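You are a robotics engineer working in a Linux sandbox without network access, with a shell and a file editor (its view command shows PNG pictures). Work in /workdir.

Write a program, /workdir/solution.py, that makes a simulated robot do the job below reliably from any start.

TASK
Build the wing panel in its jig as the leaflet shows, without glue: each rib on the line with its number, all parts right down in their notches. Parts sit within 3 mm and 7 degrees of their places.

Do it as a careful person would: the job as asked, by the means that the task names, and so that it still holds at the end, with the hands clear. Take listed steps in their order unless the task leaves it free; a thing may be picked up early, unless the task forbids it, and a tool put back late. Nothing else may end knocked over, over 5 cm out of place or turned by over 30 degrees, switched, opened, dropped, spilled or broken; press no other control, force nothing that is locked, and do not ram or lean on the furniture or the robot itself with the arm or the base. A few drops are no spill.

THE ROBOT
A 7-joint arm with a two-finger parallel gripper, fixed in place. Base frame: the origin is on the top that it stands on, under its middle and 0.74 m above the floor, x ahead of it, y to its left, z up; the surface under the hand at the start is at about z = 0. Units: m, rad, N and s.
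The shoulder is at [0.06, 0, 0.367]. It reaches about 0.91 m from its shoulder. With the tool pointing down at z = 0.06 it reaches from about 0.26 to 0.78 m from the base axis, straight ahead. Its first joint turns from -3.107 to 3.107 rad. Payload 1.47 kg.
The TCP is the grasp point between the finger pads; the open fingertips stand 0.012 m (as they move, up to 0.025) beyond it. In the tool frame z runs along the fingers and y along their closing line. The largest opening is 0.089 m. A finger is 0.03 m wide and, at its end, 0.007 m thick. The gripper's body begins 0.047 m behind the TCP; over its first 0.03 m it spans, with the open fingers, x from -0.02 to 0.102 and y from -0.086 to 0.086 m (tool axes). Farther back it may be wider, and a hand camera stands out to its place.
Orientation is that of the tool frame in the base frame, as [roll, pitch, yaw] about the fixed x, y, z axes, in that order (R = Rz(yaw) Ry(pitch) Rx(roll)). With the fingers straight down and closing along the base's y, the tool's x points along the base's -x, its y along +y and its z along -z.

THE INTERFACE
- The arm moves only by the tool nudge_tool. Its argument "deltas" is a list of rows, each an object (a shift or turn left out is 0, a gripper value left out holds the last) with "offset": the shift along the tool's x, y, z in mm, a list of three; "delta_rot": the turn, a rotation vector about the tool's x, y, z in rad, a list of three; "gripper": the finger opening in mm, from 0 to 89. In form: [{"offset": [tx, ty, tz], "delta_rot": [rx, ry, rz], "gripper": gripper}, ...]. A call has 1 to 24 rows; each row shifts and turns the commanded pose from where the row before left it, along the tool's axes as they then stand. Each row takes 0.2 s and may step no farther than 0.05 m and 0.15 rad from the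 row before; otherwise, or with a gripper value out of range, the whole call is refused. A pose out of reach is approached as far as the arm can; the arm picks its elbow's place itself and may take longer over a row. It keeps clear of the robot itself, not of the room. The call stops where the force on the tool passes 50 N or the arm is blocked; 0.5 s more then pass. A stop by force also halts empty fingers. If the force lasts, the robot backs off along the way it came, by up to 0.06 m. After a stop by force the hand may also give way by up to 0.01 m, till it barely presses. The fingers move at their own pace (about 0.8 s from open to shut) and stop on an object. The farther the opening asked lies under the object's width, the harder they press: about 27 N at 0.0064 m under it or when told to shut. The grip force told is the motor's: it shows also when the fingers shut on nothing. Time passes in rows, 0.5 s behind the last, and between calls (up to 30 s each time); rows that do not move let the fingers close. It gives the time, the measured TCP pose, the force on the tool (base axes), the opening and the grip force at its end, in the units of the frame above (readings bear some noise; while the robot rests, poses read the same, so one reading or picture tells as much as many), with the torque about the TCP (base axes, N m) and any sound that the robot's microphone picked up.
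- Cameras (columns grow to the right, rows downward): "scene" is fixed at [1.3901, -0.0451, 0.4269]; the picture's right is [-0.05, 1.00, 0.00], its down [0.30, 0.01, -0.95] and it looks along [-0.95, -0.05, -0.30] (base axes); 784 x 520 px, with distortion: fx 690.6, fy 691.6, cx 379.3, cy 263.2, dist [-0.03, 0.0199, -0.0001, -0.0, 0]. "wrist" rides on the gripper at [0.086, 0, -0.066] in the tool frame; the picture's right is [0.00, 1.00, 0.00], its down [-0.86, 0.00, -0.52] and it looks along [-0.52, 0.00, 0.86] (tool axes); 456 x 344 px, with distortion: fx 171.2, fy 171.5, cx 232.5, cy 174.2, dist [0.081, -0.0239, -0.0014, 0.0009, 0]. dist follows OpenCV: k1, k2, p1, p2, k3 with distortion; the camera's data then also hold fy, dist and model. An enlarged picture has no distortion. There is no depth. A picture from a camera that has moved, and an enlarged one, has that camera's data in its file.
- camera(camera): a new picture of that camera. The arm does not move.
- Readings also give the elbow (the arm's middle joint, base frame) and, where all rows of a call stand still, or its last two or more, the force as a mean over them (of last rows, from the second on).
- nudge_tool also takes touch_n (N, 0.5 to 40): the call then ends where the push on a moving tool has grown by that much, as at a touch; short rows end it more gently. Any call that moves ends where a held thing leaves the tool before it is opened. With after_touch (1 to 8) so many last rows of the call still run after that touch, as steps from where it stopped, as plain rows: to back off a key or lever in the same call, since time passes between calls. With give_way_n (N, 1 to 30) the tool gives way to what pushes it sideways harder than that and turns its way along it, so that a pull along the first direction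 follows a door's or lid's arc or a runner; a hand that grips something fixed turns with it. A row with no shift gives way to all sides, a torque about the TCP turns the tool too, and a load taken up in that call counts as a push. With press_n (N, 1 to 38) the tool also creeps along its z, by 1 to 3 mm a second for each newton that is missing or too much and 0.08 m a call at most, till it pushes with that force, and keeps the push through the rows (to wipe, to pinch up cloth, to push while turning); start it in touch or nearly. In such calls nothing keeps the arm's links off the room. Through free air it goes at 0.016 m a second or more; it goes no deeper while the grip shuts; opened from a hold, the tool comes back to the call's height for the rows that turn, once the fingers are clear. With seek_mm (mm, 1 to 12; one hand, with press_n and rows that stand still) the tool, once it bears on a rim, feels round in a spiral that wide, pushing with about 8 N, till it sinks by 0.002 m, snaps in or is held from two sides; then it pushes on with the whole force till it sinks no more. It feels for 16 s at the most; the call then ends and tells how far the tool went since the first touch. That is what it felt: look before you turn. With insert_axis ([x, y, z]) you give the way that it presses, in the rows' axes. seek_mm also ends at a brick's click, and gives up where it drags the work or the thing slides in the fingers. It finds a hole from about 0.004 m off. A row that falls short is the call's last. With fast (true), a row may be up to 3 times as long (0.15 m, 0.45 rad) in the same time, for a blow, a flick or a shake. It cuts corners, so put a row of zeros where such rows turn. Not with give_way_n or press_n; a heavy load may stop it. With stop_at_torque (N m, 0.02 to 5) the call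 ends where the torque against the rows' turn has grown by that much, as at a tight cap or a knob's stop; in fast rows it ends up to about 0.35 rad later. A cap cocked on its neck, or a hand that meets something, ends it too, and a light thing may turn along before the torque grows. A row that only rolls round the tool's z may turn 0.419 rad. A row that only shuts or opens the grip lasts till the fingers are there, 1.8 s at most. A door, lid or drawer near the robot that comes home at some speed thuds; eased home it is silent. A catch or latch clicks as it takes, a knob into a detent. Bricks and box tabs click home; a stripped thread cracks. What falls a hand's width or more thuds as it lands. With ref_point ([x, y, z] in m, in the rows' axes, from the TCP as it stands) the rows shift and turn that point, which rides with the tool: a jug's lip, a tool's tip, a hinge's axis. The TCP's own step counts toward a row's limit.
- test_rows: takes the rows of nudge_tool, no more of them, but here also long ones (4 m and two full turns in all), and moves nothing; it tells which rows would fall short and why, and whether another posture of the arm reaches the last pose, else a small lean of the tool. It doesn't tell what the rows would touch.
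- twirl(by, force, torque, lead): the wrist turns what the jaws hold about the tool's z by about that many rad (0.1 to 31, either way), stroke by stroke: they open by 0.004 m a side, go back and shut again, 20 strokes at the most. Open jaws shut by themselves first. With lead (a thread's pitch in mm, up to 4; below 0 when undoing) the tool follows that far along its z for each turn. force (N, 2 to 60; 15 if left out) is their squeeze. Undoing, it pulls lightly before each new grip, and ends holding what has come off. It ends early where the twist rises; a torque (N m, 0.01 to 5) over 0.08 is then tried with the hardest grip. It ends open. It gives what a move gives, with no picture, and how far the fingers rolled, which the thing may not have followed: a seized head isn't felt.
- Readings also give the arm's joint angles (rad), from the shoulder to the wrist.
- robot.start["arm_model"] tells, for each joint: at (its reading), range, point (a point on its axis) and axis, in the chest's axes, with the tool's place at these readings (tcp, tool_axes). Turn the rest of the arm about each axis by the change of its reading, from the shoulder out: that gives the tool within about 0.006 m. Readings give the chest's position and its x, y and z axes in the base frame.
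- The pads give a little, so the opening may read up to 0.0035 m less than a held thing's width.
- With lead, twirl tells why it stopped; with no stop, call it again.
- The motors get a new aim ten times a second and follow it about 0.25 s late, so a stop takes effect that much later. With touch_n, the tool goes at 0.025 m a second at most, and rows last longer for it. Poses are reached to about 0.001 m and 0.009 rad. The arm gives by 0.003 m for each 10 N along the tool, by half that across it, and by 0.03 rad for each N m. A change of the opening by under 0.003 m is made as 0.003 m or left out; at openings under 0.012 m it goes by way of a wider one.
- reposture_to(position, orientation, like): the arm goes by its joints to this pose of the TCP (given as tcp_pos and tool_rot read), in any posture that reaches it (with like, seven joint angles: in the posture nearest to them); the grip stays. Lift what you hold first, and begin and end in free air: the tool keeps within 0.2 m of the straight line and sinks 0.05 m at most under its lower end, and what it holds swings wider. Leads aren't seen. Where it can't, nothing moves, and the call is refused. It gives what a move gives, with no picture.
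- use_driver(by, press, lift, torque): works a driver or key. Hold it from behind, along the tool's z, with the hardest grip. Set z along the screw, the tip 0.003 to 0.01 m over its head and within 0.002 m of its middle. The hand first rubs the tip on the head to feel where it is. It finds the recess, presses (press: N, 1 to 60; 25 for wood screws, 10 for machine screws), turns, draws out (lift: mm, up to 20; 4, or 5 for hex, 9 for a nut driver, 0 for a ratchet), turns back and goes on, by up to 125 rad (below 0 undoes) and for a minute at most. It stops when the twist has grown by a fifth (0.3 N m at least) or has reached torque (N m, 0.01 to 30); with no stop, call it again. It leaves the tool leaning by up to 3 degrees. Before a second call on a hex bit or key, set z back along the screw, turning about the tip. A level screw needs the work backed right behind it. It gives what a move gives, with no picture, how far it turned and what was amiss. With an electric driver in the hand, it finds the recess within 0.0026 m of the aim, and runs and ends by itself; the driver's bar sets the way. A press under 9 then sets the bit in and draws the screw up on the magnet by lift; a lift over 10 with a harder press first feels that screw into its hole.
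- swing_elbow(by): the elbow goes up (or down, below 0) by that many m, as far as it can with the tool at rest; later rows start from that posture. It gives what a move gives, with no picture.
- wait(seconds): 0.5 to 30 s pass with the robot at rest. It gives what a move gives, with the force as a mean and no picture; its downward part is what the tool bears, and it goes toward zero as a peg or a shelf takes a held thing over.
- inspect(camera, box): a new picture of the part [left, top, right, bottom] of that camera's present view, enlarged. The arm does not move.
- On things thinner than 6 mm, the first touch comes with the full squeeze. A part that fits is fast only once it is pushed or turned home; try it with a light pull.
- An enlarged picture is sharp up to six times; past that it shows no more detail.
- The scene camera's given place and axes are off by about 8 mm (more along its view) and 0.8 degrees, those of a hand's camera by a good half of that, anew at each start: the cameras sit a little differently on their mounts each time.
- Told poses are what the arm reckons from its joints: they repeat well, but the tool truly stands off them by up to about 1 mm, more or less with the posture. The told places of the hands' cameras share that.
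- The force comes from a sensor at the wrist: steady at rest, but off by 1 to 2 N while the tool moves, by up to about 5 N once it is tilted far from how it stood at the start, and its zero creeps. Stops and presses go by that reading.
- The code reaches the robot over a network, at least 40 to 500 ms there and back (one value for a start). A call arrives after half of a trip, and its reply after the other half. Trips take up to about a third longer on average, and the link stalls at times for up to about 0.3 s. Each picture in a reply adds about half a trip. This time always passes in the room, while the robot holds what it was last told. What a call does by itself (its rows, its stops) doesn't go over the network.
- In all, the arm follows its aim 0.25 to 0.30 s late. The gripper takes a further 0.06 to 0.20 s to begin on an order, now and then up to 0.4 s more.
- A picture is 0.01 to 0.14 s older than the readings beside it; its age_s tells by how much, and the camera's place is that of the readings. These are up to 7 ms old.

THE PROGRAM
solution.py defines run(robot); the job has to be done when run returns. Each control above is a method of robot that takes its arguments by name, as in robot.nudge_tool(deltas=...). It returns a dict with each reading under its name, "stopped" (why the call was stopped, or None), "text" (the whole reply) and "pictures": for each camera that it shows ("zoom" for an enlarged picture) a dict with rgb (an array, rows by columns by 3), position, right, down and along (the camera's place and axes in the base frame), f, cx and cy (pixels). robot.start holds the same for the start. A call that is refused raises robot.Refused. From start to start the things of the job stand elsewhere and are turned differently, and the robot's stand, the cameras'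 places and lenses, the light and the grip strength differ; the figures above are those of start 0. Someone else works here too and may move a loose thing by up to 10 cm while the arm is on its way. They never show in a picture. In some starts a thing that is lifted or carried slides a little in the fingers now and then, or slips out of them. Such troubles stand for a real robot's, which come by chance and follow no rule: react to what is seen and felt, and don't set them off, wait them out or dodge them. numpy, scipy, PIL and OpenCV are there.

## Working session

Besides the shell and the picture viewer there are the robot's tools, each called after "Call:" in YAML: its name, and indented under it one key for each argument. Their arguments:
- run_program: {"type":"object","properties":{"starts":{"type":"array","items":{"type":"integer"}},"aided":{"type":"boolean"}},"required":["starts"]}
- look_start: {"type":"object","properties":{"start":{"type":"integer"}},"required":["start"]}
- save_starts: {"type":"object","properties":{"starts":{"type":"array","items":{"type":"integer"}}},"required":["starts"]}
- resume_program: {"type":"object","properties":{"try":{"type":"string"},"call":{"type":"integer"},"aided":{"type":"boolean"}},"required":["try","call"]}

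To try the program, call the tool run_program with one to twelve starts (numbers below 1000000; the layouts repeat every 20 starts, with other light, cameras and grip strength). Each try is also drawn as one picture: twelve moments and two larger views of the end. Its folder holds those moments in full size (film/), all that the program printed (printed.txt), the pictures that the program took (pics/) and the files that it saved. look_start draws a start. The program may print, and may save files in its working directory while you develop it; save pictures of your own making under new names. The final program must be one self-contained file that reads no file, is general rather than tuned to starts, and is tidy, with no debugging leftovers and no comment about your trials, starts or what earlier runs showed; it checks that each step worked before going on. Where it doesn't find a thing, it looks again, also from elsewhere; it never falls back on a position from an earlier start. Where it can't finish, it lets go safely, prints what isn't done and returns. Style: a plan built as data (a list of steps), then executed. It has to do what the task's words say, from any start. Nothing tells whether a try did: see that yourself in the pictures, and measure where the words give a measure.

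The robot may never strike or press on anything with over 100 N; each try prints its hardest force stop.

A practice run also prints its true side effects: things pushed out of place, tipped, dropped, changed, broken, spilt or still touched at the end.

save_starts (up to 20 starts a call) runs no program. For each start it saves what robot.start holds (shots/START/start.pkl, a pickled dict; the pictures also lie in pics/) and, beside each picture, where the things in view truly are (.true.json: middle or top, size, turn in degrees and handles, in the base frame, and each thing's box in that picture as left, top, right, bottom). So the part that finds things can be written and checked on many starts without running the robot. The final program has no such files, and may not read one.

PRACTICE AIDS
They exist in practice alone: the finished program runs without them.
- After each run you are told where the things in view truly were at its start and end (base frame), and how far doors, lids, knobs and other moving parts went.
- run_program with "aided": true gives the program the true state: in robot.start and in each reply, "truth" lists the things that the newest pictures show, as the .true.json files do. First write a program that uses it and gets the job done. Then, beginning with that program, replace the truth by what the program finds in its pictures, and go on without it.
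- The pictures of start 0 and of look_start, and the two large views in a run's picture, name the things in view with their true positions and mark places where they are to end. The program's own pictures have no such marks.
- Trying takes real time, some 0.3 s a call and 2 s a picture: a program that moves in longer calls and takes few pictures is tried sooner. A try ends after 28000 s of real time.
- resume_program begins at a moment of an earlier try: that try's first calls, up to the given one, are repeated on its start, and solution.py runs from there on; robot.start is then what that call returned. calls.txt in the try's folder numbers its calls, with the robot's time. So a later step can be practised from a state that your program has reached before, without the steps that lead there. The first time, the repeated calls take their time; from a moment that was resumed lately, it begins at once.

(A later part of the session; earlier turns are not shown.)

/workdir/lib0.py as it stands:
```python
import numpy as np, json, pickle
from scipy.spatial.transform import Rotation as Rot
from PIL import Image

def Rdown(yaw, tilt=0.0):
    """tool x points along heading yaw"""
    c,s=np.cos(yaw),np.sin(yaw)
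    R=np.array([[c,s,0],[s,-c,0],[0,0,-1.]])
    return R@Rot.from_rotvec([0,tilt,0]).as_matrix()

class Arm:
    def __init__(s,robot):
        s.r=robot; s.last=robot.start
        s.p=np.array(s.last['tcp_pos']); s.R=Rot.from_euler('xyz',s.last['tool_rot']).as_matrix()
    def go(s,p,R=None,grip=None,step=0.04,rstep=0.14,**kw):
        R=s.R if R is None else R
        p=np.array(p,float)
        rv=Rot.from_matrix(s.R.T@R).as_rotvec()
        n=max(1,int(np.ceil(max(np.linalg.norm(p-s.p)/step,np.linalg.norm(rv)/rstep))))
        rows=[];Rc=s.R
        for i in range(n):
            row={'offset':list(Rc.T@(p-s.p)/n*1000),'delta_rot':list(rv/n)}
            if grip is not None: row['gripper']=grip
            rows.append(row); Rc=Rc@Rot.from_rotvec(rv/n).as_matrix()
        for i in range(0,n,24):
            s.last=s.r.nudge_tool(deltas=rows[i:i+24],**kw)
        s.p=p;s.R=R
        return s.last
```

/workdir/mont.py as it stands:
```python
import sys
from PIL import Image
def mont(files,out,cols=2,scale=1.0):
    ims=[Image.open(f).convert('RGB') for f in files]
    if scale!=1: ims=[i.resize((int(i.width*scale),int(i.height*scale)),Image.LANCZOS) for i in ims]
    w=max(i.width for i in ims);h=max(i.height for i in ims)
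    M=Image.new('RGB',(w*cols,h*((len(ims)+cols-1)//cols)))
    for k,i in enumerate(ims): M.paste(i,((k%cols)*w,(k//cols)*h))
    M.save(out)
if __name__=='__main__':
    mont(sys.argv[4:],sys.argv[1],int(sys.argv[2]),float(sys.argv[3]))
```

View /workdir/tmp/a.png

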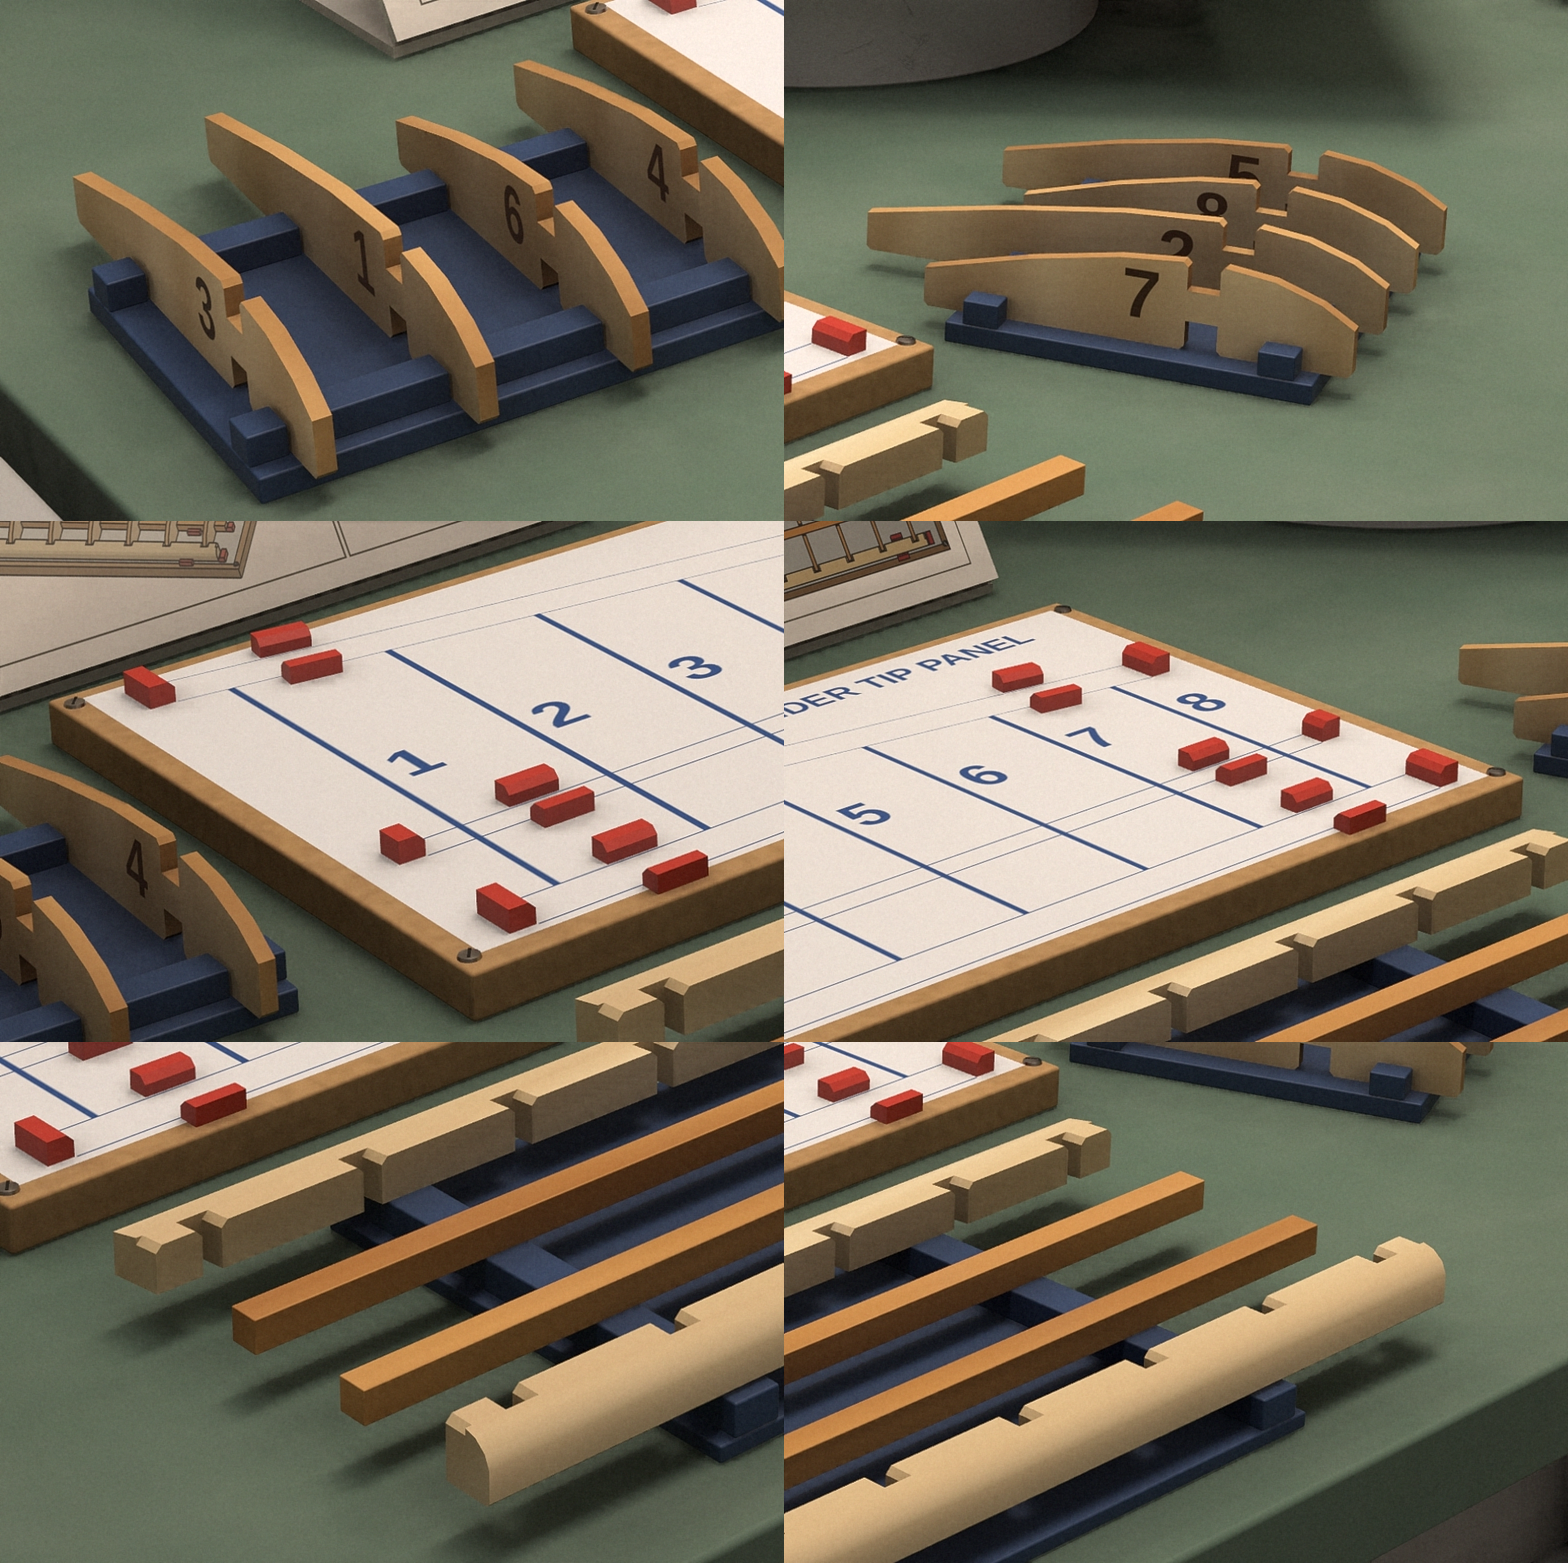

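View /workdir/tmp/b.png

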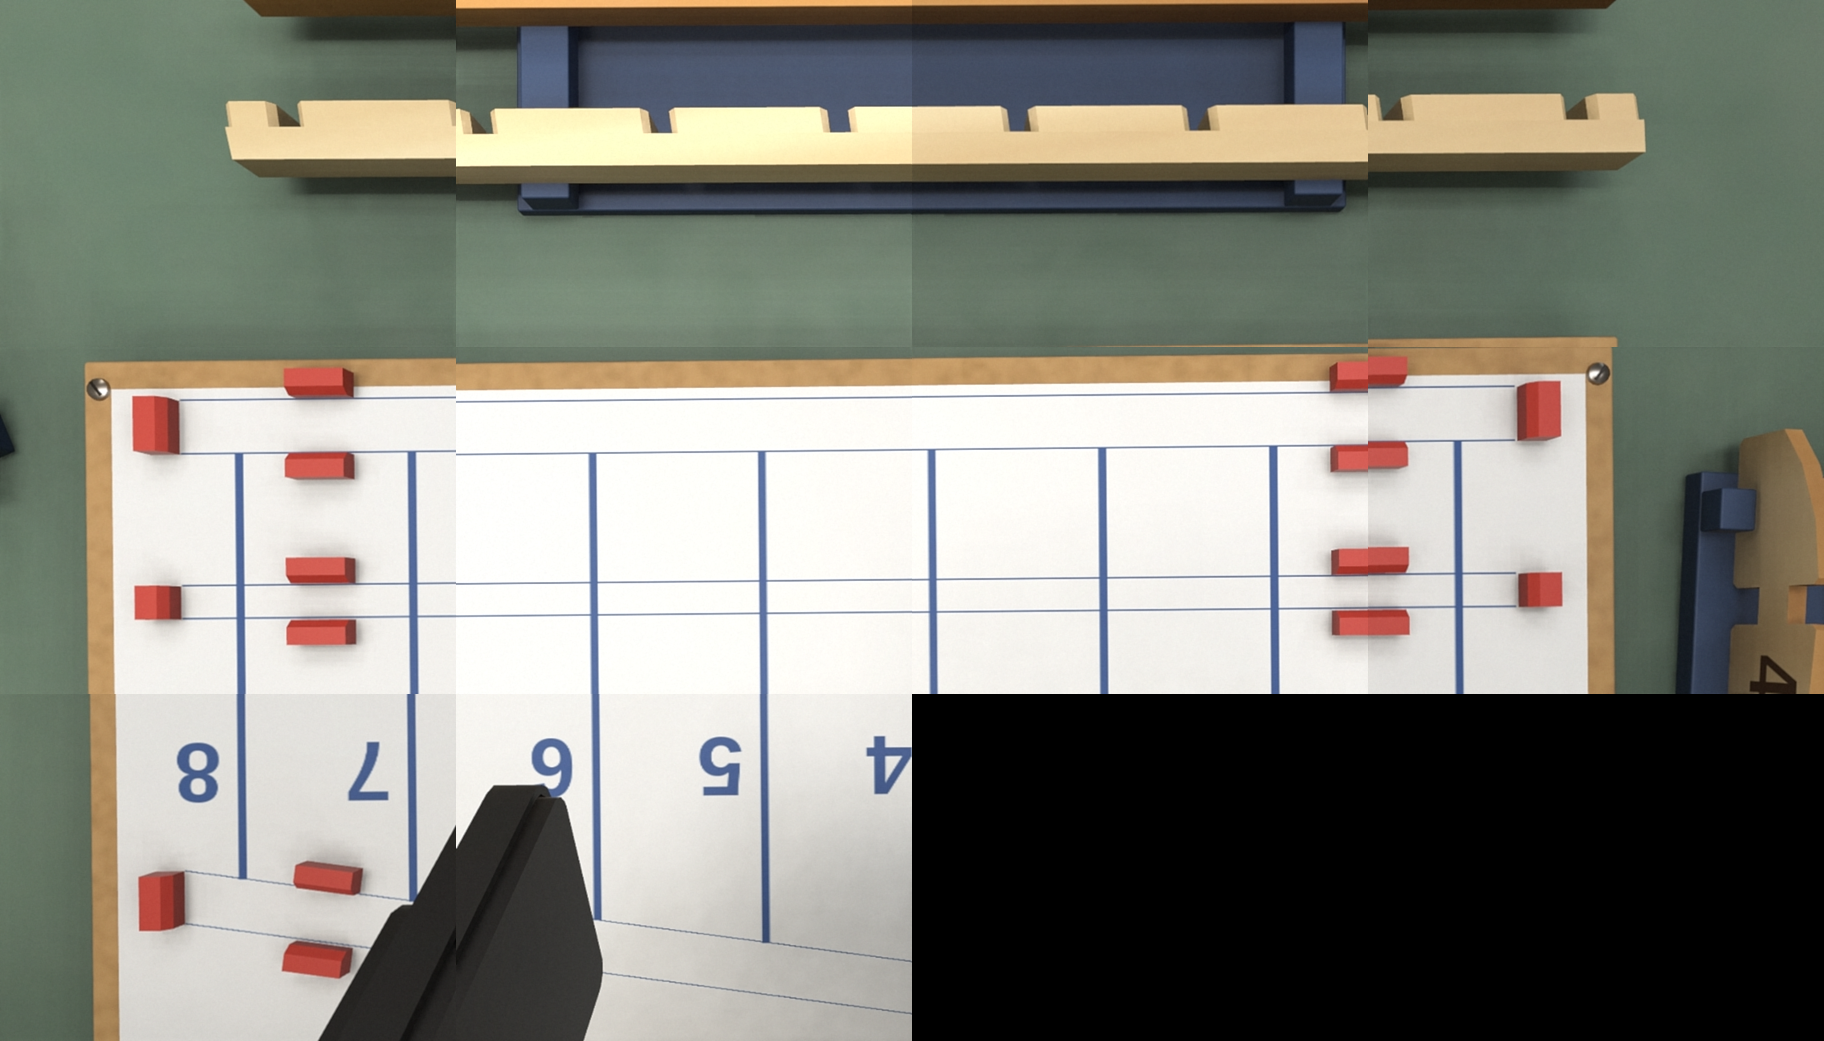

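View /workdir/tmp/c.png

```text
The path /workdir/tmp/c.png does not exist. Please provide a valid path.
```

```bash
cd /workdir; cat > dev.py <<'EOF'
import numpy as np, json, cv2, glob, os
from PIL import Image, ImageDraw
def load(path):
    d=json.load(open(path.replace('.png','.json')))
    for k in ('position','right','down','along'): d[k]=np.array(d[k])
    d['rgb']=np.array(Image.open(path).convert('RGB'))
    return d
def proj(c,P):
    P=np.asarray(P,float)-c['position']
    z=P@c['along'];x=P@c['right']/z;y=P@c['down']/z
    if 'dist' in c:
        k1,k2,p1,p2,k3=c['dist'];r2=x*x+y*y;g=1+k1*r2+k2*r2**2+k3*r2**3
        x,y=x*g+2*p1*x*y+p2*(r2+2*x*x),y*g+p1*(r2+2*y*y)+2*p2*x*y
    return np.stack([c['f']*x+c['cx'],c.get('fy',c['f'])*y+c['cy']],-1)
def ortho(cs,o,eu,ev,ur,vr,res):
    U,V=np.meshgrid(np.arange(ur[0],ur[1],res),np.arange(vr[1],vr[0],-res))
    P=np.array(o)+U[...,None]*np.array(eu)+V[...,None]*np.array(ev)
    out=np.zeros(U.shape+(3,),np.uint8)
    for c in cs:
        q=proj(c,P).astype(np.float32);h,w=c['rgb'].shape[:2]
        m=(q[...,0]>=0)&(q[...,0]<=w-1)&(q[...,1]>=0)&(q[...,1]<=h-1)
        im=cv2.remap(c['rgb'],q[...,0],q[...,1],cv2.INTER_LINEAR)
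        out[m]=im[m]
    return out
def gridded(im,ur,vr,res,step=0.01):
    I=Image.fromarray(im);d=ImageDraw.Draw(I,'RGBA')
    for u in np.arange(np.ceil(ur[0]/step),ur[1]/step):
        x=(u*step-ur[0])/res; d.line([(x,0),(x,I.height)],fill=(0,255,255,70)); d.text((x+1,0),'%g'%round(u*step*1000),fill=(255,0,255))
    for v in np.arange(np.ceil(vr[0]/step),vr[1]/step):
        y=(vr[1]-v*step)/res; d.line([(0,y),(I.width,y)],fill=(0,255,255,70)); d.text((0,y),'%g'%round(v*step*1000),fill=(255,0,255))
    return I
EOF
python3 -c "
from dev import *
cs=[load(f) for f in sorted(glob.glob('runs/004_start0/pics/0*_zoom.png'))[6:]]
for c in cs: print(c['position'],c['along'],c['f'],c['cx'],c['cy'],c['age_s'],c['rgb'].shape)
a=np.radians(135);eu=[np.cos(a),np.sin(a),0];ev=[-np.sin(a),np.cos(a),0]
ur=(-.2,.2);vr=(-.11,.11)
im=ortho(cs[:12],[0.445,-0.175,0.012],eu,ev,ur,vr,0.00025)
gridded(im,ur,vr,0.00025).save('tmp/a.png')
ur=(-.2,.2);vr=(-.075,.075)
im=ortho(cs[12:],[0.574,-0.043,0.022],eu,ev,ur,vr,0.00025)
gridded(im,ur,vr,0.00025).save('tmp/b.png')
"
```

```text
[ 0.4601 -0.1604  0.2604] [-0.0021 -0.0021 -1.    ] 1071.6 914.6 626.9 0.05 (347, 456, 3)
[ 0.4603 -0.1603  0.2603] [-0.0023 -0.0023 -1.    ] 1047.0 458.8 623.8 0.046 (347, 456, 3)
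[ 0.4603 -0.1603  0.2603] [-0.0022 -0.0023 -1.    ] 1048.2 3.3 624.3 0.033 (347, 456, 3)
[ 0.4603 -0.1604  0.2603] [-0.0023 -0.0022 -1.    ] 1071.6 -450.5 626.4 0.02 (347, 456, 3)
[ 0.4603 -0.1604  0.2603] [-0.0023 -0.0022 -1.    ] 1064.1 915.0 286.4 0.05 (347, 456, 3)
[ 0.4603 -0.1604  0.2603] [-0.0023 -0.0022 -1.    ] 1041.6 458.8 286.0 0.026 (347, 456, 3)
[ 0.4603 -0.1604  0.2603] [-0.0023 -0.0022 -1.    ] 1043.7 2.8 286.3 0.043 (347, 456, 3)
[ 0.4603 -0.1604  0.2603] [-0.0023 -0.0022 -1.    ] 1064.1 -451.0 286.4 0.049 (347, 456, 3)
[ 0.4603 -0.1604  0.2603] [-0.0023 -0.0022 -1.    ] 1047.8 903.7 -58.5 0.032 (347, 456, 3)
[ 0.4603 -0.1604  0.2603] [-0.0023 -0.0022 -1.    ] 1036.3 457.6 -58.8 0.032 (347, 456, 3)
[ 0.4603 -0.1604  0.2603] [-0.0023 -0.0022 -1.    ] 1036.3 4.6 -58.8 0.019 (347, 456, 3)
[ 0.4603 -0.1604  0.2603] [-0.0023 -0.0022 -1.    ] 1049.3 -440.8 -58.5 0.029 (347, 456, 3)
[ 0.5744 -0.0428  0.2204] [-0.0021 -0.0025 -1.    ] 1065.6 915.4 359.0 0.048 (347, 456, 3)
[ 0.5744 -0.0429  0.2204] [-0.0021 -0.0024 -1.    ] 1041.6 458.8 357.6 0.025 (347, 456, 3)
[ 0.5743 -0.043   0.2205] [-0.0021 -0.0024 -1.    ] 1042.6 3.3 357.9 0.041 (347, 456, 3)
[ 0.5743 -0.043   0.2205] [-0.0021 -0.0025 -1.    ] 1067.1 -452.2 359.0 0.035 (347, 456, 3)
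[ 0.5743 -0.043   0.2205] [-0.0021 -0.0025 -1.    ] 1064.1 915.0 13.1 0.041 (347, 456, 3)
[ 0.5743 -0.0431  0.2205] [-0.0021 -0.0025 -1.    ] 1041.6 458.8 14.8 0.018 (347, 456, 3)
[ 0.5743 -0.0431  0.2205] [-0.0021 -0.0025 -1.    ] 1043.7 2.8 14.5 0.034 (347, 456, 3)
[ 0.5743 -0.043   0.2205] [-0.0021 -0.0025 -1.    ] 1064.1 -451.0 13.1 0.021 (347, 456, 3)
```

View /workdir/tmp/a.png

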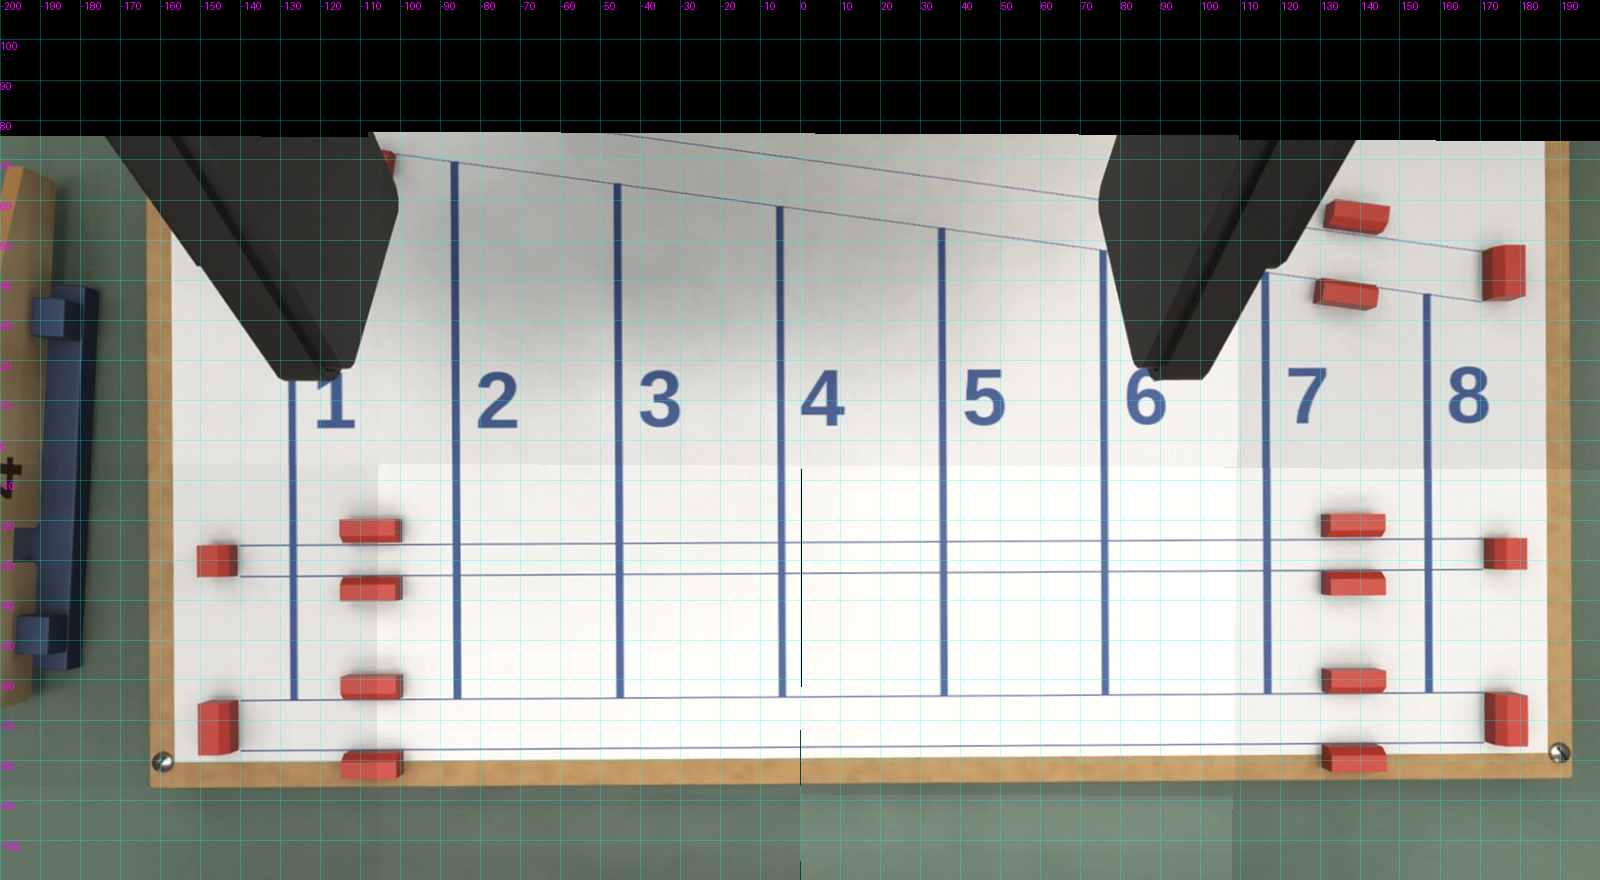

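View /workdir/tmp/b.png

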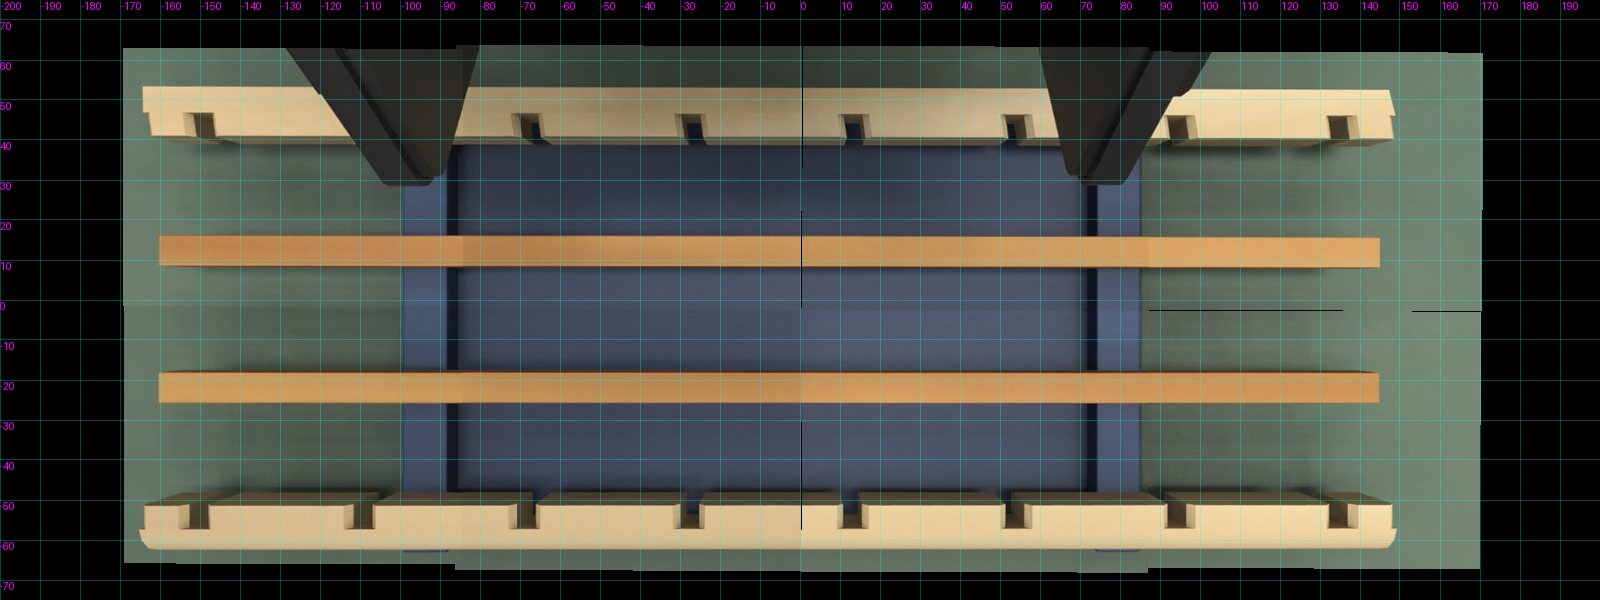

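```bash
cd /workdir; python3 -c "
import pickle,numpy as np
from scipy.spatial.transform import Rotation as Rot
A=[];B=[]
for s in range(20):
    st=pickle.load(open(f'shots/{s}/start.pkl','rb'));c=st['pictures']['wrist']
    R=Rot.from_euler('xyz',st['tool_rot']).as_matrix()
    A.append(R.T@(c['position']-st['tcp_pos']));B.append(np.array([c['right'],c['down'],c['along']])@R)
    print(c['f'],c['cx'],c['cy'],c['dist'],c['rgb'].shape,st['pictures']['scene']['rgb'].shape, st['joint angles'])
print(np.mean(A,0),np.std(A,0));print(np.mean(B,0),np.std(B,0))
"
cat > body.py <<'EOF'
def campose(cam,yaw,tilt):
    R=Rdown(yaw,tilt)
    return np.array(cam)-R@np.array([0.086,0,-0.066]),R
def err(a,tag):
    r=a.last
    R=Rot.from_euler('xyz',r['tool_rot']).as_matrix()
    e=np.array(r['tcp_pos'])-a.p; w=Rot.from_matrix(R@a.R.T).as_rotvec()
    print(tag,np.round(e*1000,1),np.round(w*1000,1),r['wrist_force'],r['opening'],r['time_s'])
    return e,w
def run(robot):
    a=Arm(robot)
    J=np.array([0.456,-0.143,0.012])
    a.go([0.48,-0.12,0.3]);err(a,'a')
    a.go([0.48,-0.12,0.3],Rdown(np.radians(270)));err(a,'a')
    a.go([0.48,-0.12,0.3],Rdown(np.radians(315)));err(a,'a')
    for yaw,z,tilt in ((-45,0.1,0),(0,0.1,0),(45,0.1,0),(90,0.1,0),(135,0.1,0),(135,0.06,0),(45,0.06,0),(-45,0.06,0),(-45,0.2,0),(45,0.2,0),(45,0.15,0.5)):
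        a.go([J[0],J[1],z],Rdown(np.radians(yaw),tilt));err(a,(yaw,z))
        a.last=robot.wait(seconds=0.5);err(a,'  w')
        r=robot.inspect(camera='wrist',box=[118,20,346,192])
        r=robot.inspect(camera='wrist',box=[156,120,308,235])
    print(list(r.keys()))
    a.go([J[0],J[1],0.08],Rdown(np.radians(45)));err(a,'s')
    for d in (0.0003,0.0003,0.0003,0.0003,-0.0003,-0.0003,-0.0003,-0.0003):
        a.go(a.p+[d,0,0]);err(a,d)
    for d in (0.0003,0.0003,0.0003,-0.0003,-0.0003,-0.0003):
        a.go(a.p+[0,d,d]);err(a,d)
    for d in (0.002,0.002,0.002,0.002,-0.002,-0.002,-0.002,-0.002):
        a.go(a.p,Rot.from_rotvec([0,0,d]).as_matrix()@a.R);err(a,d)
    for g in (40,20,10,0):
        a.go(a.p,grip=g);a.last=robot.wait(seconds=0.5);err(a,g)
        robot.inspect(camera='wrist',box=[156,160,308,275])
    robot.camera(camera='wrist')
    robot.inspect(camera='scene',box=[240,230,370,320])
EOF
cat lib0.py body.py > solution.py
```

```text
171.2 232.5 174.2 [ 0.081  -0.0239 -0.0014  0.0009  0.    ] (344, 456, 3) (520, 784, 3) [-0.848, -0.45, 0.084, 2.515, 0.042, 1.077, 2.349]
171.2 232.5 174.2 [ 0.081  -0.0239 -0.0014  0.0009  0.    ] (344, 456, 3) (520, 784, 3) [0.173, 0.145, 0.365, 2.124, -0.066, 0.885, -2.564]
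171.2 232.5 174.2 [ 0.081  -0.0239 -0.0014  0.0009  0.    ] (344, 456, 3) (520, 784, 3) [-1.257, -0.19, 0.098, 2.45, 0.024, 0.88, 1.967]
171.2 232.5 174.2 [ 0.081  -0.0239 -0.0014  0.0009  0.    ] (344, 456, 3) (520, 784, 3) [1.44, -0.686, -1.33, 2.344, -0.752, 1.124, -2.583]
171.2 232.5 174.2 [ 0.081  -0.0239 -0.0014  0.0009  0.    ] (344, 456, 3) (520, 784, 3) [1.604, -0.593, -1.176, 2.271, -0.59, 1.192, -2.4]
171.2 232.5 174.2 [ 0.081  -0.0239 -0.0014  0.0009  0.    ] (344, 456, 3) (520, 784, 3) [-0.92, -0.227, 0.401, 2.222, 0.099, 1.131, 2.569]
171.2 232.5 174.2 [ 0.081  -0.0239 -0.0014  0.0009  0.    ] (344, 456, 3) (520, 784, 3) [-1.073, 0.668, 1.463, 2.101, -0.766, 1.098, -2.368]
171.2 232.5 174.2 [ 0.081  -0.0239 -0.0014  0.0009  0.    ] (344, 456, 3) (520, 784, 3) [1.595, -0.613, -1.175, 2.264, -0.604, 1.211, -2.407]
171.2 232.5 174.2 [ 0.081  -0.0239 -0.0014  0.0009  0.    ] (344, 456, 3) (520, 784, 3) [1.276, -0.576, -1.199, 2.304, -0.592, 1.145, -2.728]
171.2 232.5 174.2 [ 0.081  -0.0239 -0.0014  0.0009  0.    ] (344, 456, 3) (520, 784, 3) [0.068, 0.12, -0.4, 2.133, 0.059, 0.899, 2.777]
171.2 232.5 174.2 [ 0.081  -0.0239 -0.0014  0.0009  0.    ] (344, 456, 3) (520, 784, 3) [-1.011, -0.225, 0.658, 2.267, 0.157, 1.061, 2.698]
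171.2 232.5 174.2 [ 0.081  -0.0239 -0.0014  0.0009  0.    ] (344, 456, 3) (520, 784, 3) [1.464, -0.586, -1.251, 2.328, -0.627, 1.11, -2.559]
171.2 232.5 174.2 [ 0.081  -0.0239 -0.0014  0.0009  0.    ] (344, 456, 3) (520, 784, 3) [-0.962, -0.539, 0.415, 2.641, 0.248, 1.018, 2.41]
171.2 232.5 174.2 [ 0.081  -0.0239 -0.0014  0.0009  0.    ] (344, 456, 3) (520, 784, 3) [-0.815, 0.072, -0.012, 2.021, 0.0, 1.045, 2.313]
171.2 232.5 174.2 [ 0.081  -0.0239 -0.0014  0.0009  0.    ] (344, 456, 3) (520, 784, 3) [-1.339, -0.272, 0.096, 2.32, 0.028, 1.094, 1.88]
171.2 232.5 174.2 [ 0.081  -0.0239 -0.0014  0.0009  0.    ] (344, 456, 3) (520, 784, 3) [1.464, 1.061, -1.932, 2.229, 0.956, 1.517, 2.295]
171.2 232.5 174.2 [ 0.081  -0.0239 -0.0014  0.0009  0.    ] (344, 456, 3) (520, 784, 3) [-0.927, -0.339, 0.07, 2.615, 0.031, 0.864, 2.264]
171.2 232.5 174.2 [ 0.081  -0.0239 -0.0014  0.0009  0.    ] (344, 456, 3) (520, 784, 3) [-0.916, -0.394, 0.082, 2.436, 0.035, 1.098, 2.285]
171.2 232.5 174.2 [ 0.081  -0.0239 -0.0014  0.0009  0.    ] (344, 456, 3) (520, 784, 3) [-1.435, 0.752, 1.536, 2.086, -0.831, 1.178, -2.658]
171.2 232.5 174.2 [ 0.081  -0.0239 -0.0014  0.0009  0.    ] (344, 456, 3) (520, 784, 3) [-1.297, 0.574, 1.614, 2.229, -0.675, 1.054, -2.438]
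[ 0.08650306  0.00021885 -0.06655163] [0.00049327 0.00057217 0.00020113]
[[ 1.84546011e-04  1.00000157e+00  5.92702055e-05]
 [-8.55981093e-01  1.78874344e-04 -5.17026811e-01]
 [-5.17027802e-01  3.55838210e-05  8.55980181e-01]] [[8.27607502e-04 2.47401431e-06 1.18112152e-03]
 [5.51634488e-04 1.08723759e-03 9.06670951e-04]
 [9.05839659e-04 9.82398803e-04 5.50839053e-04]]
```

Call:
run_program:
  starts: [0]

```text
start 0: the program ran to its end; ended at 81 s after 84 calls; force stops 0; side effects: none; picture: runs/005_start0/film.png
truly, at the start (base frame, m): leading edge middle [0.612, -0.005, 0.019], turned 135.0 degrees; trailing edge middle [0.536, -0.081, 0.018], turned 135.0 degrees; spruce spar middle [0.587, -0.031, 0.016], turned 135.0 degrees; spruce spar middle [0.561, -0.056, 0.016], turned 135.0 degrees; wing rib middle [0.616, -0.374, 0.019], turned 132.0 degrees; wing rib middle [0.296, 0.087, 0.019], turned 157.0 degrees; wing rib middle [0.643, -0.396, 0.019], turned 132.0 degrees; wing rib middle [0.577, -0.318, 0.019], turned 132.0 degrees; wing rib middle [0.237, 0.121, 0.019], turned 157.0 degrees; wing rib middle [0.604, -0.339, 0.019], turned 132.0 degrees; wing rib middle [0.333, 0.087, 0.019], turned 157.0 degrees; wing rib middle [0.272, 0.116, 0.019], turned 157.0 degrees; leaflet middle [0.272, -0.337, 0.133], turned 138.0 degrees
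truly, at the end (base frame, m): leading edge middle [0.612, -0.005, 0.019], turned 135.0 degrees; trailing edge middle [0.536, -0.081, 0.018], turned 135.0 degrees; spruce spar middle [0.587, -0.031, 0.016], turned 135.0 degrees; spruce spar middle [0.561, -0.056, 0.016], turned 135.0 degrees; wing rib middle [0.616, -0.374, 0.019], turned 132.0 degrees; wing rib middle [0.296, 0.087, 0.019], turned 157.0 degrees; wing rib middle [0.643, -0.396, 0.019], turned 132.0 degrees; wing rib middle [0.577, -0.318, 0.019], turned 132.0 degrees; wing rib middle [0.237, 0.121, 0.019], turned 157.0 degrees; wing rib middle [0.604, -0.339, 0.019], turned 132.0 degrees; wing rib middle [0.333, 0.087, 0.019], turned 157.0 degrees; wing rib middle [0.272, 0.116, 0.019], turned 157.0 degrees; stick rest middle [0.574, -0.043, 0.006], turned 135.0 degrees; leaflet middle [0.272, -0.337, 0.133], turned 138.0 degrees; rib holder middle [0.618, -0.349, 0.007], turned 132.0 degrees; rib holder middle [0.287, 0.107, 0.007], turned 157.0 degrees
0.2] [1.1 1.1 1.6] [0.2, -0.1, -0.1] 0.0887 33.0
(-45, 0.06) [-0.1 -0.5  0.1] [ 4.  -1.1  2.4] [0.0, 0.0, 0.1] 0.0887 36.6
  w [-0.2 -0.6  0. ] [ 4.  -1.1  2.4] [-0.1, -0.1, -0.3] 0.0887 37.7
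(-45, 0.2) [-0.5  0.1 -0.1] [-1.8 -1.   1.4] [0.6, 0.3, -0.3] 0.0887 39.6
  w [-0.1 -0.1  0.1] [-0.4  0.4  0.4] [0.0, 0.1, 0.1] 0.0887 40.8
(45, 0.2) [ 0.1 -0.5  0.3] [-0.3 -0.3 -0.4] [0.0, 0.0, 0.0] 0.0887 44.4
  w [ 0.2 -0.6  0.3] [-0.3 -0.3 -1.4] [0.0, 0.1, 0.0] 0.0887 45.6
(45, 0.15) [ 0.5 -0.1 -0.3] [-1.7 -0.3 -4.2] [-0.2, -0.4, 0.3] 0.0887 47.5
  w [ 0.   0.1 -0.4] [-0.5  1.  -3.2] [-0.4, 0.3, 0.1] 0.0887 48.7
['stopped', 'text', '3.04 times; it has an f, cx and cy of its own', 'pictures']
s [ 0.3  0.1 -0.3] [4.  1.1 1.6] [0.4, 0.1, 0.1] 0.0887 50.7
0.0003 [-0.2  0.  -0.2] [4.  1.1 1.6] [0.2, 0.1, 0.2] 0.0887 51.6
0.0003 [-0.5 -0.1 -0.2] [4.  1.1 1.6] [0.4, -0.1, 0.0] 0.0887 52.6
0.0003 [ 0.2  0.1 -0.3] [ 4.   1.1 -0.4] [0.0, 0.1, 0.0] 0.0887 53.5
0.0003 [-0.   0.1 -0.3] [ 4.   1.1 -0.4] [0.1, 0.1, -0.1] 0.0887 54.4
-0.0003 [ 0.3  0.1 -0.3] [ 4.   1.1 -0.4] [0.1, -0.1, 0.1] 0.0887 55.2
-0.0003 [ 0.6  0.1 -0.3] [ 4.   1.1 -0.4] [-0.2, 0.0, -0.1] 0.0887 56.1
-0.0003 [-0.2 -0.1 -0.3] [ 4.   1.1 -0.4] [-0.2, 0.1, 0.3] 0.0887 57.0
-0.0003 [ 0.1  0.  -0.3] [ 4.   1.1 -0.4] [0.0, 0.0, 0.0] 0.0887 57.9
0.0003 [ 0.3 -0.2  0.4] [ 4.7  0.4 -0.4] [0.1, 0.1, -0.1] 0.0887 58.8
0.0003 [ 0.1 -0.4 -0.1] [ 4.   1.1 -0.4] [0.0, 0.1, -0.3] 0.0887 59.7
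0.0003 [ 0.2 -0.7 -0.4] [ 4.   1.1 -0.4] [0.0, 0.2, 0.1] 0.0887 60.5
-0.0003 [ 0.2 -0.4 -0.1] [ 4.   1.1 -0.4] [0.0, 0.3, 0.1] 0.0887 61.4
-0.0003 [ 0.2 -0.1  0.2] [ 4.   1.1 -0.4] [0.2, 0.0, -0.2] 0.0887 62.3
-0.0003 [-0.1 -0.1 -0.7] [ 4.   1.1 -0.4] [0.0, 0.1, -0.2] 0.0887 63.2
0.002 [ 0.1 -0.1 -0.5] [ 4.   1.1 -2.4] [0.0, 0.2, 0.1] 0.0887 64.1
0.002 [ 0.  -0.1 -0.5] [ 4.   1.1 -4.4] [-0.2, 0.2, 0.3] 0.0887 65.0
0.002 [ 0.  -0.1 -0.5] [ 4.   1.1 -6.4] [0.1, 0.0, 0.1] 0.0887 65.9
0.002 [ 0.  -0.1 -0.6] [3.9 1.2 2.6] [0.0, 0.3, 0.0] 0.0887 66.8
-0.002 [ 0.  -0.1 -0.6] [3.9 1.2 2.6] [0.2, 0.0, 0.0] 0.0887 67.7
-0.002 [ 0.1 -0.1 -0.6] [ 4.   1.1 -3.4] [0.1, 0.0, -0.2] 0.0887 68.6
-0.002 [ 0.  -0.1 -0.6] [ 4.   1.1 -1.4] [0.0, 0.0, 0.0] 0.0887 69.5
-0.002 [ 0.  -0.1 -0.6] [4.  1.1 1.6] [0.1, 0.2, 0.2] 0.0887 70.3
40 [0.2 0.1 0.5] [4.  1.1 1.6] [0.2, 0.1, 0.0] 0.04 73.2
20 [0.2 0.1 0.5] [4.  1.1 1.6] [0.4, -0.1, 0.1] 0.02 75.7
10 [0.2 0.  0.5] [4.  1.1 1.6] [0.1, 0.0, 0.2] 0.01 78.2
0 [0.2 0.1 0.4] [4.  1.1 1.6] [-0.2, 0.1, 0.0] 0.0 80.6
```

```bash
cd /workdir; cat runs/005_start0/printed.txt; ls runs/005_start0/pics | grep png | tr '\n' ' '
```

```text
a [-0.7 -0.8  0.3] [0. 0. 0.] [-0.1, 0.1, -0.1] 0.0887 2.6
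a [0.3 0.  0.4] [-0.   1.6  1.8] [0.0, 0.1, 0.1] 0.0887 6.5
a [-0.5 -0.4  0.3] [-1.1  1.1  3.4] [-0.2, -0.2, -0.2] 0.0887 8.4
(-45, 0.1) [ 0.2  0.3 -0.5] [0.3 2.5 1.4] [-0.5, -0.2, 0.0] 0.0887 10.2
  w [0.1 0.1 0. ] [-1.1  1.1  1.4] [-0.2, 0.2, -0.1] 0.0887 11.4
(0, 0.1) [0.1 0.3 0.4] [3.6 0.  4. ] [-0.1, 0.3, -0.4] 0.0887 13.8
  w [-0.1  0.2  0.5] [3.6 0.  2. ] [0.0, 0.0, -0.2] 0.0887 14.9
(45, 0.1) [-0.1  0.   0.4] [0.3 0.3 0.6] [0.2, 0.2, -0.2] 0.0887 17.3
  w [-0.1  0.1  0.2] [ 0.3  0.3 -1.4] [0.1, 0.3, 0.0] 0.0887 18.5
(90, 0.1) [0.3 0.  0.3] [-3.  -1.6  0.2] [0.0, -0.1, -0.1] 0.0887 20.8
  w [0.1 0.4 0.1] [-2.  -1.6  1.2] [-0.2, 0.2, 0.3] 0.0887 22.0
(135, 0.1) [-0.1  0.  -0.5] [-4.  -1.7  2.8] [-0.1, 0.4, -0.1] 0.0887 24.3
  w [ 0.   0.  -0.4] [-3.2 -1.  -0.2] [0.0, -0.1, 0.0] 0.0887 25.4
(135, 0.06) [-0.2 -0.4 -0.6] [-1.1  1.1 -2.2] [0.1, -0.1, 0.2] 0.0887 27.1
  w [-0.2 -0.3 -0.4] [-1.1  1.1 -2.2] [0.3, 0.3, -0.1] 0.0887 28.2
(45, 0.06) [ 0.3  0.1 -0.1] [1.1 1.1 0.6] [-0.1, 0.1, 0.0] 0.0887 31.8
  w [ 0.1 -0.2 -0.2] [1.1 1.1 1.6] [0.2, -0.1, -0.1] 0.0887 33.0
(-45, 0.06) [-0.1 -0.5  0.1] [ 4.  -1.1  2.4] [0.0, 0.0, 0.1] 0.0887 36.6
  w [-0.2 -0.6  0. ] [ 4.  -1.1  2.4] [-0.1, -0.1, -0.3] 0.0887 37.7
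(-45, 0.2) [-0.5  0.1 -0.1] [-1.8 -1.   1.4] [0.6, 0.3, -0.3] 0.0887 39.6
  w [-0.1 -0.1  0.1] [-0.4  0.4  0.4] [0.0, 0.1, 0.1] 0.0887 40.8
(45, 0.2) [ 0.1 -0.5  0.3] [-0.3 -0.3 -0.4] [0.0, 0.0, 0.0] 0.0887 44.4
  w [ 0.2 -0.6  0.3] [-0.3 -0.3 -1.4] [0.0, 0.1, 0.0] 0.0887 45.6
(45, 0.15) [ 0.5 -0.1 -0.3] [-1.7 -0.3 -4.2] [-0.2, -0.4, 0.3] 0.0887 47.5
  w [ 0.   0.1 -0.4] [-0.5  1.  -3.2] [-0.4, 0.3, 0.1] 0.0887 48.7
['stopped', 'text', '3.04 times; it has an f, cx and cy of its own', 'pictures']
s [ 0.3  0.1 -0.3] [4.  1.1 1.6] [0.4, 0.1, 0.1] 0.0887 50.7
0.0003 [-0.2  0.  -0.2] [4.  1.1 1.6] [0.2, 0.1, 0.2] 0.0887 51.6
0.0003 [-0.5 -0.1 -0.2] [4.  1.1 1.6] [0.4, -0.1, 0.0] 0.0887 52.6
0.0003 [ 0.2  0.1 -0.3] [ 4.   1.1 -0.4] [0.0, 0.1, 0.0] 0.0887 53.5
0.0003 [-0.   0.1 -0.3] [ 4.   1.1 -0.4] [0.1, 0.1, -0.1] 0.0887 54.4
-0.0003 [ 0.3  0.1 -0.3] [ 4.   1.1 -0.4] [0.1, -0.1, 0.1] 0.0887 55.2
-0.0003 [ 0.6  0.1 -0.3] [ 4.   1.1 -0.4] [-0.2, 0.0, -0.1] 0.0887 56.1
-0.0003 [-0.2 -0.1 -0.3] [ 4.   1.1 -0.4] [-0.2, 0.1, 0.3] 0.0887 57.0
-0.0003 [ 0.1  0.  -0.3] [ 4.   1.1 -0.4] [0.0, 0.0, 0.0] 0.0887 57.9
0.0003 [ 0.3 -0.2  0.4] [ 4.7  0.4 -0.4] [0.1, 0.1, -0.1] 0.0887 58.8
0.0003 [ 0.1 -0.4 -0.1] [ 4.   1.1 -0.4] [0.0, 0.1, -0.3] 0.0887 59.7
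0.0003 [ 0.2 -0.7 -0.4] [ 4.   1.1 -0.4] [0.0, 0.2, 0.1] 0.0887 60.5
-0.0003 [ 0.2 -0.4 -0.1] [ 4.   1.1 -0.4] [0.0, 0.3, 0.1] 0.0887 61.4
-0.0003 [ 0.2 -0.1  0.2] [ 4.   1.1 -0.4] [0.2, 0.0, -0.2] 0.0887 62.3
-0.0003 [-0.1 -0.1 -0.7] [ 4.   1.1 -0.4] [0.0, 0.1, -0.2] 0.0887 63.2
0.002 [ 0.1 -0.1 -0.5] [ 4.   1.1 -2.4] [0.0, 0.2, 0.1] 0.0887 64.1
0.002 [ 0.  -0.1 -0.5] [ 4.   1.1 -4.4] [-0.2, 0.2, 0.3] 0.0887 65.0
0.002 [ 0.  -0.1 -0.5] [ 4.   1.1 -6.4] [0.1, 0.0, 0.1] 0.0887 65.9
0.002 [ 0.  -0.1 -0.6] [3.9 1.2 2.6] [0.0, 0.3, 0.0] 0.0887 66.8
-0.002 [ 0.  -0.1 -0.6] [3.9 1.2 2.6] [0.2, 0.0, 0.0] 0.0887 67.7
-0.002 [ 0.1 -0.1 -0.6] [ 4.   1.1 -3.4] [0.1, 0.0, -0.2] 0.0887 68.6
-0.002 [ 0.  -0.1 -0.6] [ 4.   1.1 -1.4] [0.0, 0.0, 0.0] 0.0887 69.5
-0.002 [ 0.  -0.1 -0.6] [4.  1.1 1.6] [0.1, 0.2, 0.2] 0.0887 70.3
40 [0.2 0.1 0.5] [4.  1.1 1.6] [0.2, 0.1, 0.0] 0.04 73.2
20 [0.2 0.1 0.5] [4.  1.1 1.6] [0.4, -0.1, 0.1] 0.02 75.7
10 [0.2 0.  0.5] [4.  1.1 1.6] [0.1, 0.0, 0.2] 0.01 78.2
0 [0.2 0.1 0.4] [4.  1.1 1.6] [-0.2, 0.1, 0.0] 0.0 80.6
000_scene.png 000_wrist.png 007_zoom.png 009_zoom.png 012_zoom.png 013_zoom.png 017_zoom.png 018_zoom.png 021_zoom.png 022_zoom.png 026_zoom.png 027_zoom.png 030_zoom.png 031_zoom.png 035_zoom.png 036_zoom.png 040_zoom.png 041_zoom.png 044_zoom.png 045_zoom.png 049_zoom.png 050_zoom.png 053_zoom.png 054_zoom.png 085_zoom.png 088_zoom.png 092_zoom.png 095_zoom.png 096_wrist.png 097_zoom.png 
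```

```bash
cd /workdir/runs/005_start0/pics; python3 ../../../mont.py ../../../tmp/a.png 3 1 085_zoom.png 088_zoom.png 092_zoom.png 095_zoom.png 096_wrist.png 017_zoom.png 035_zoom.png 040_zoom.png 049_zoom.png
```

```text
(no output)
```

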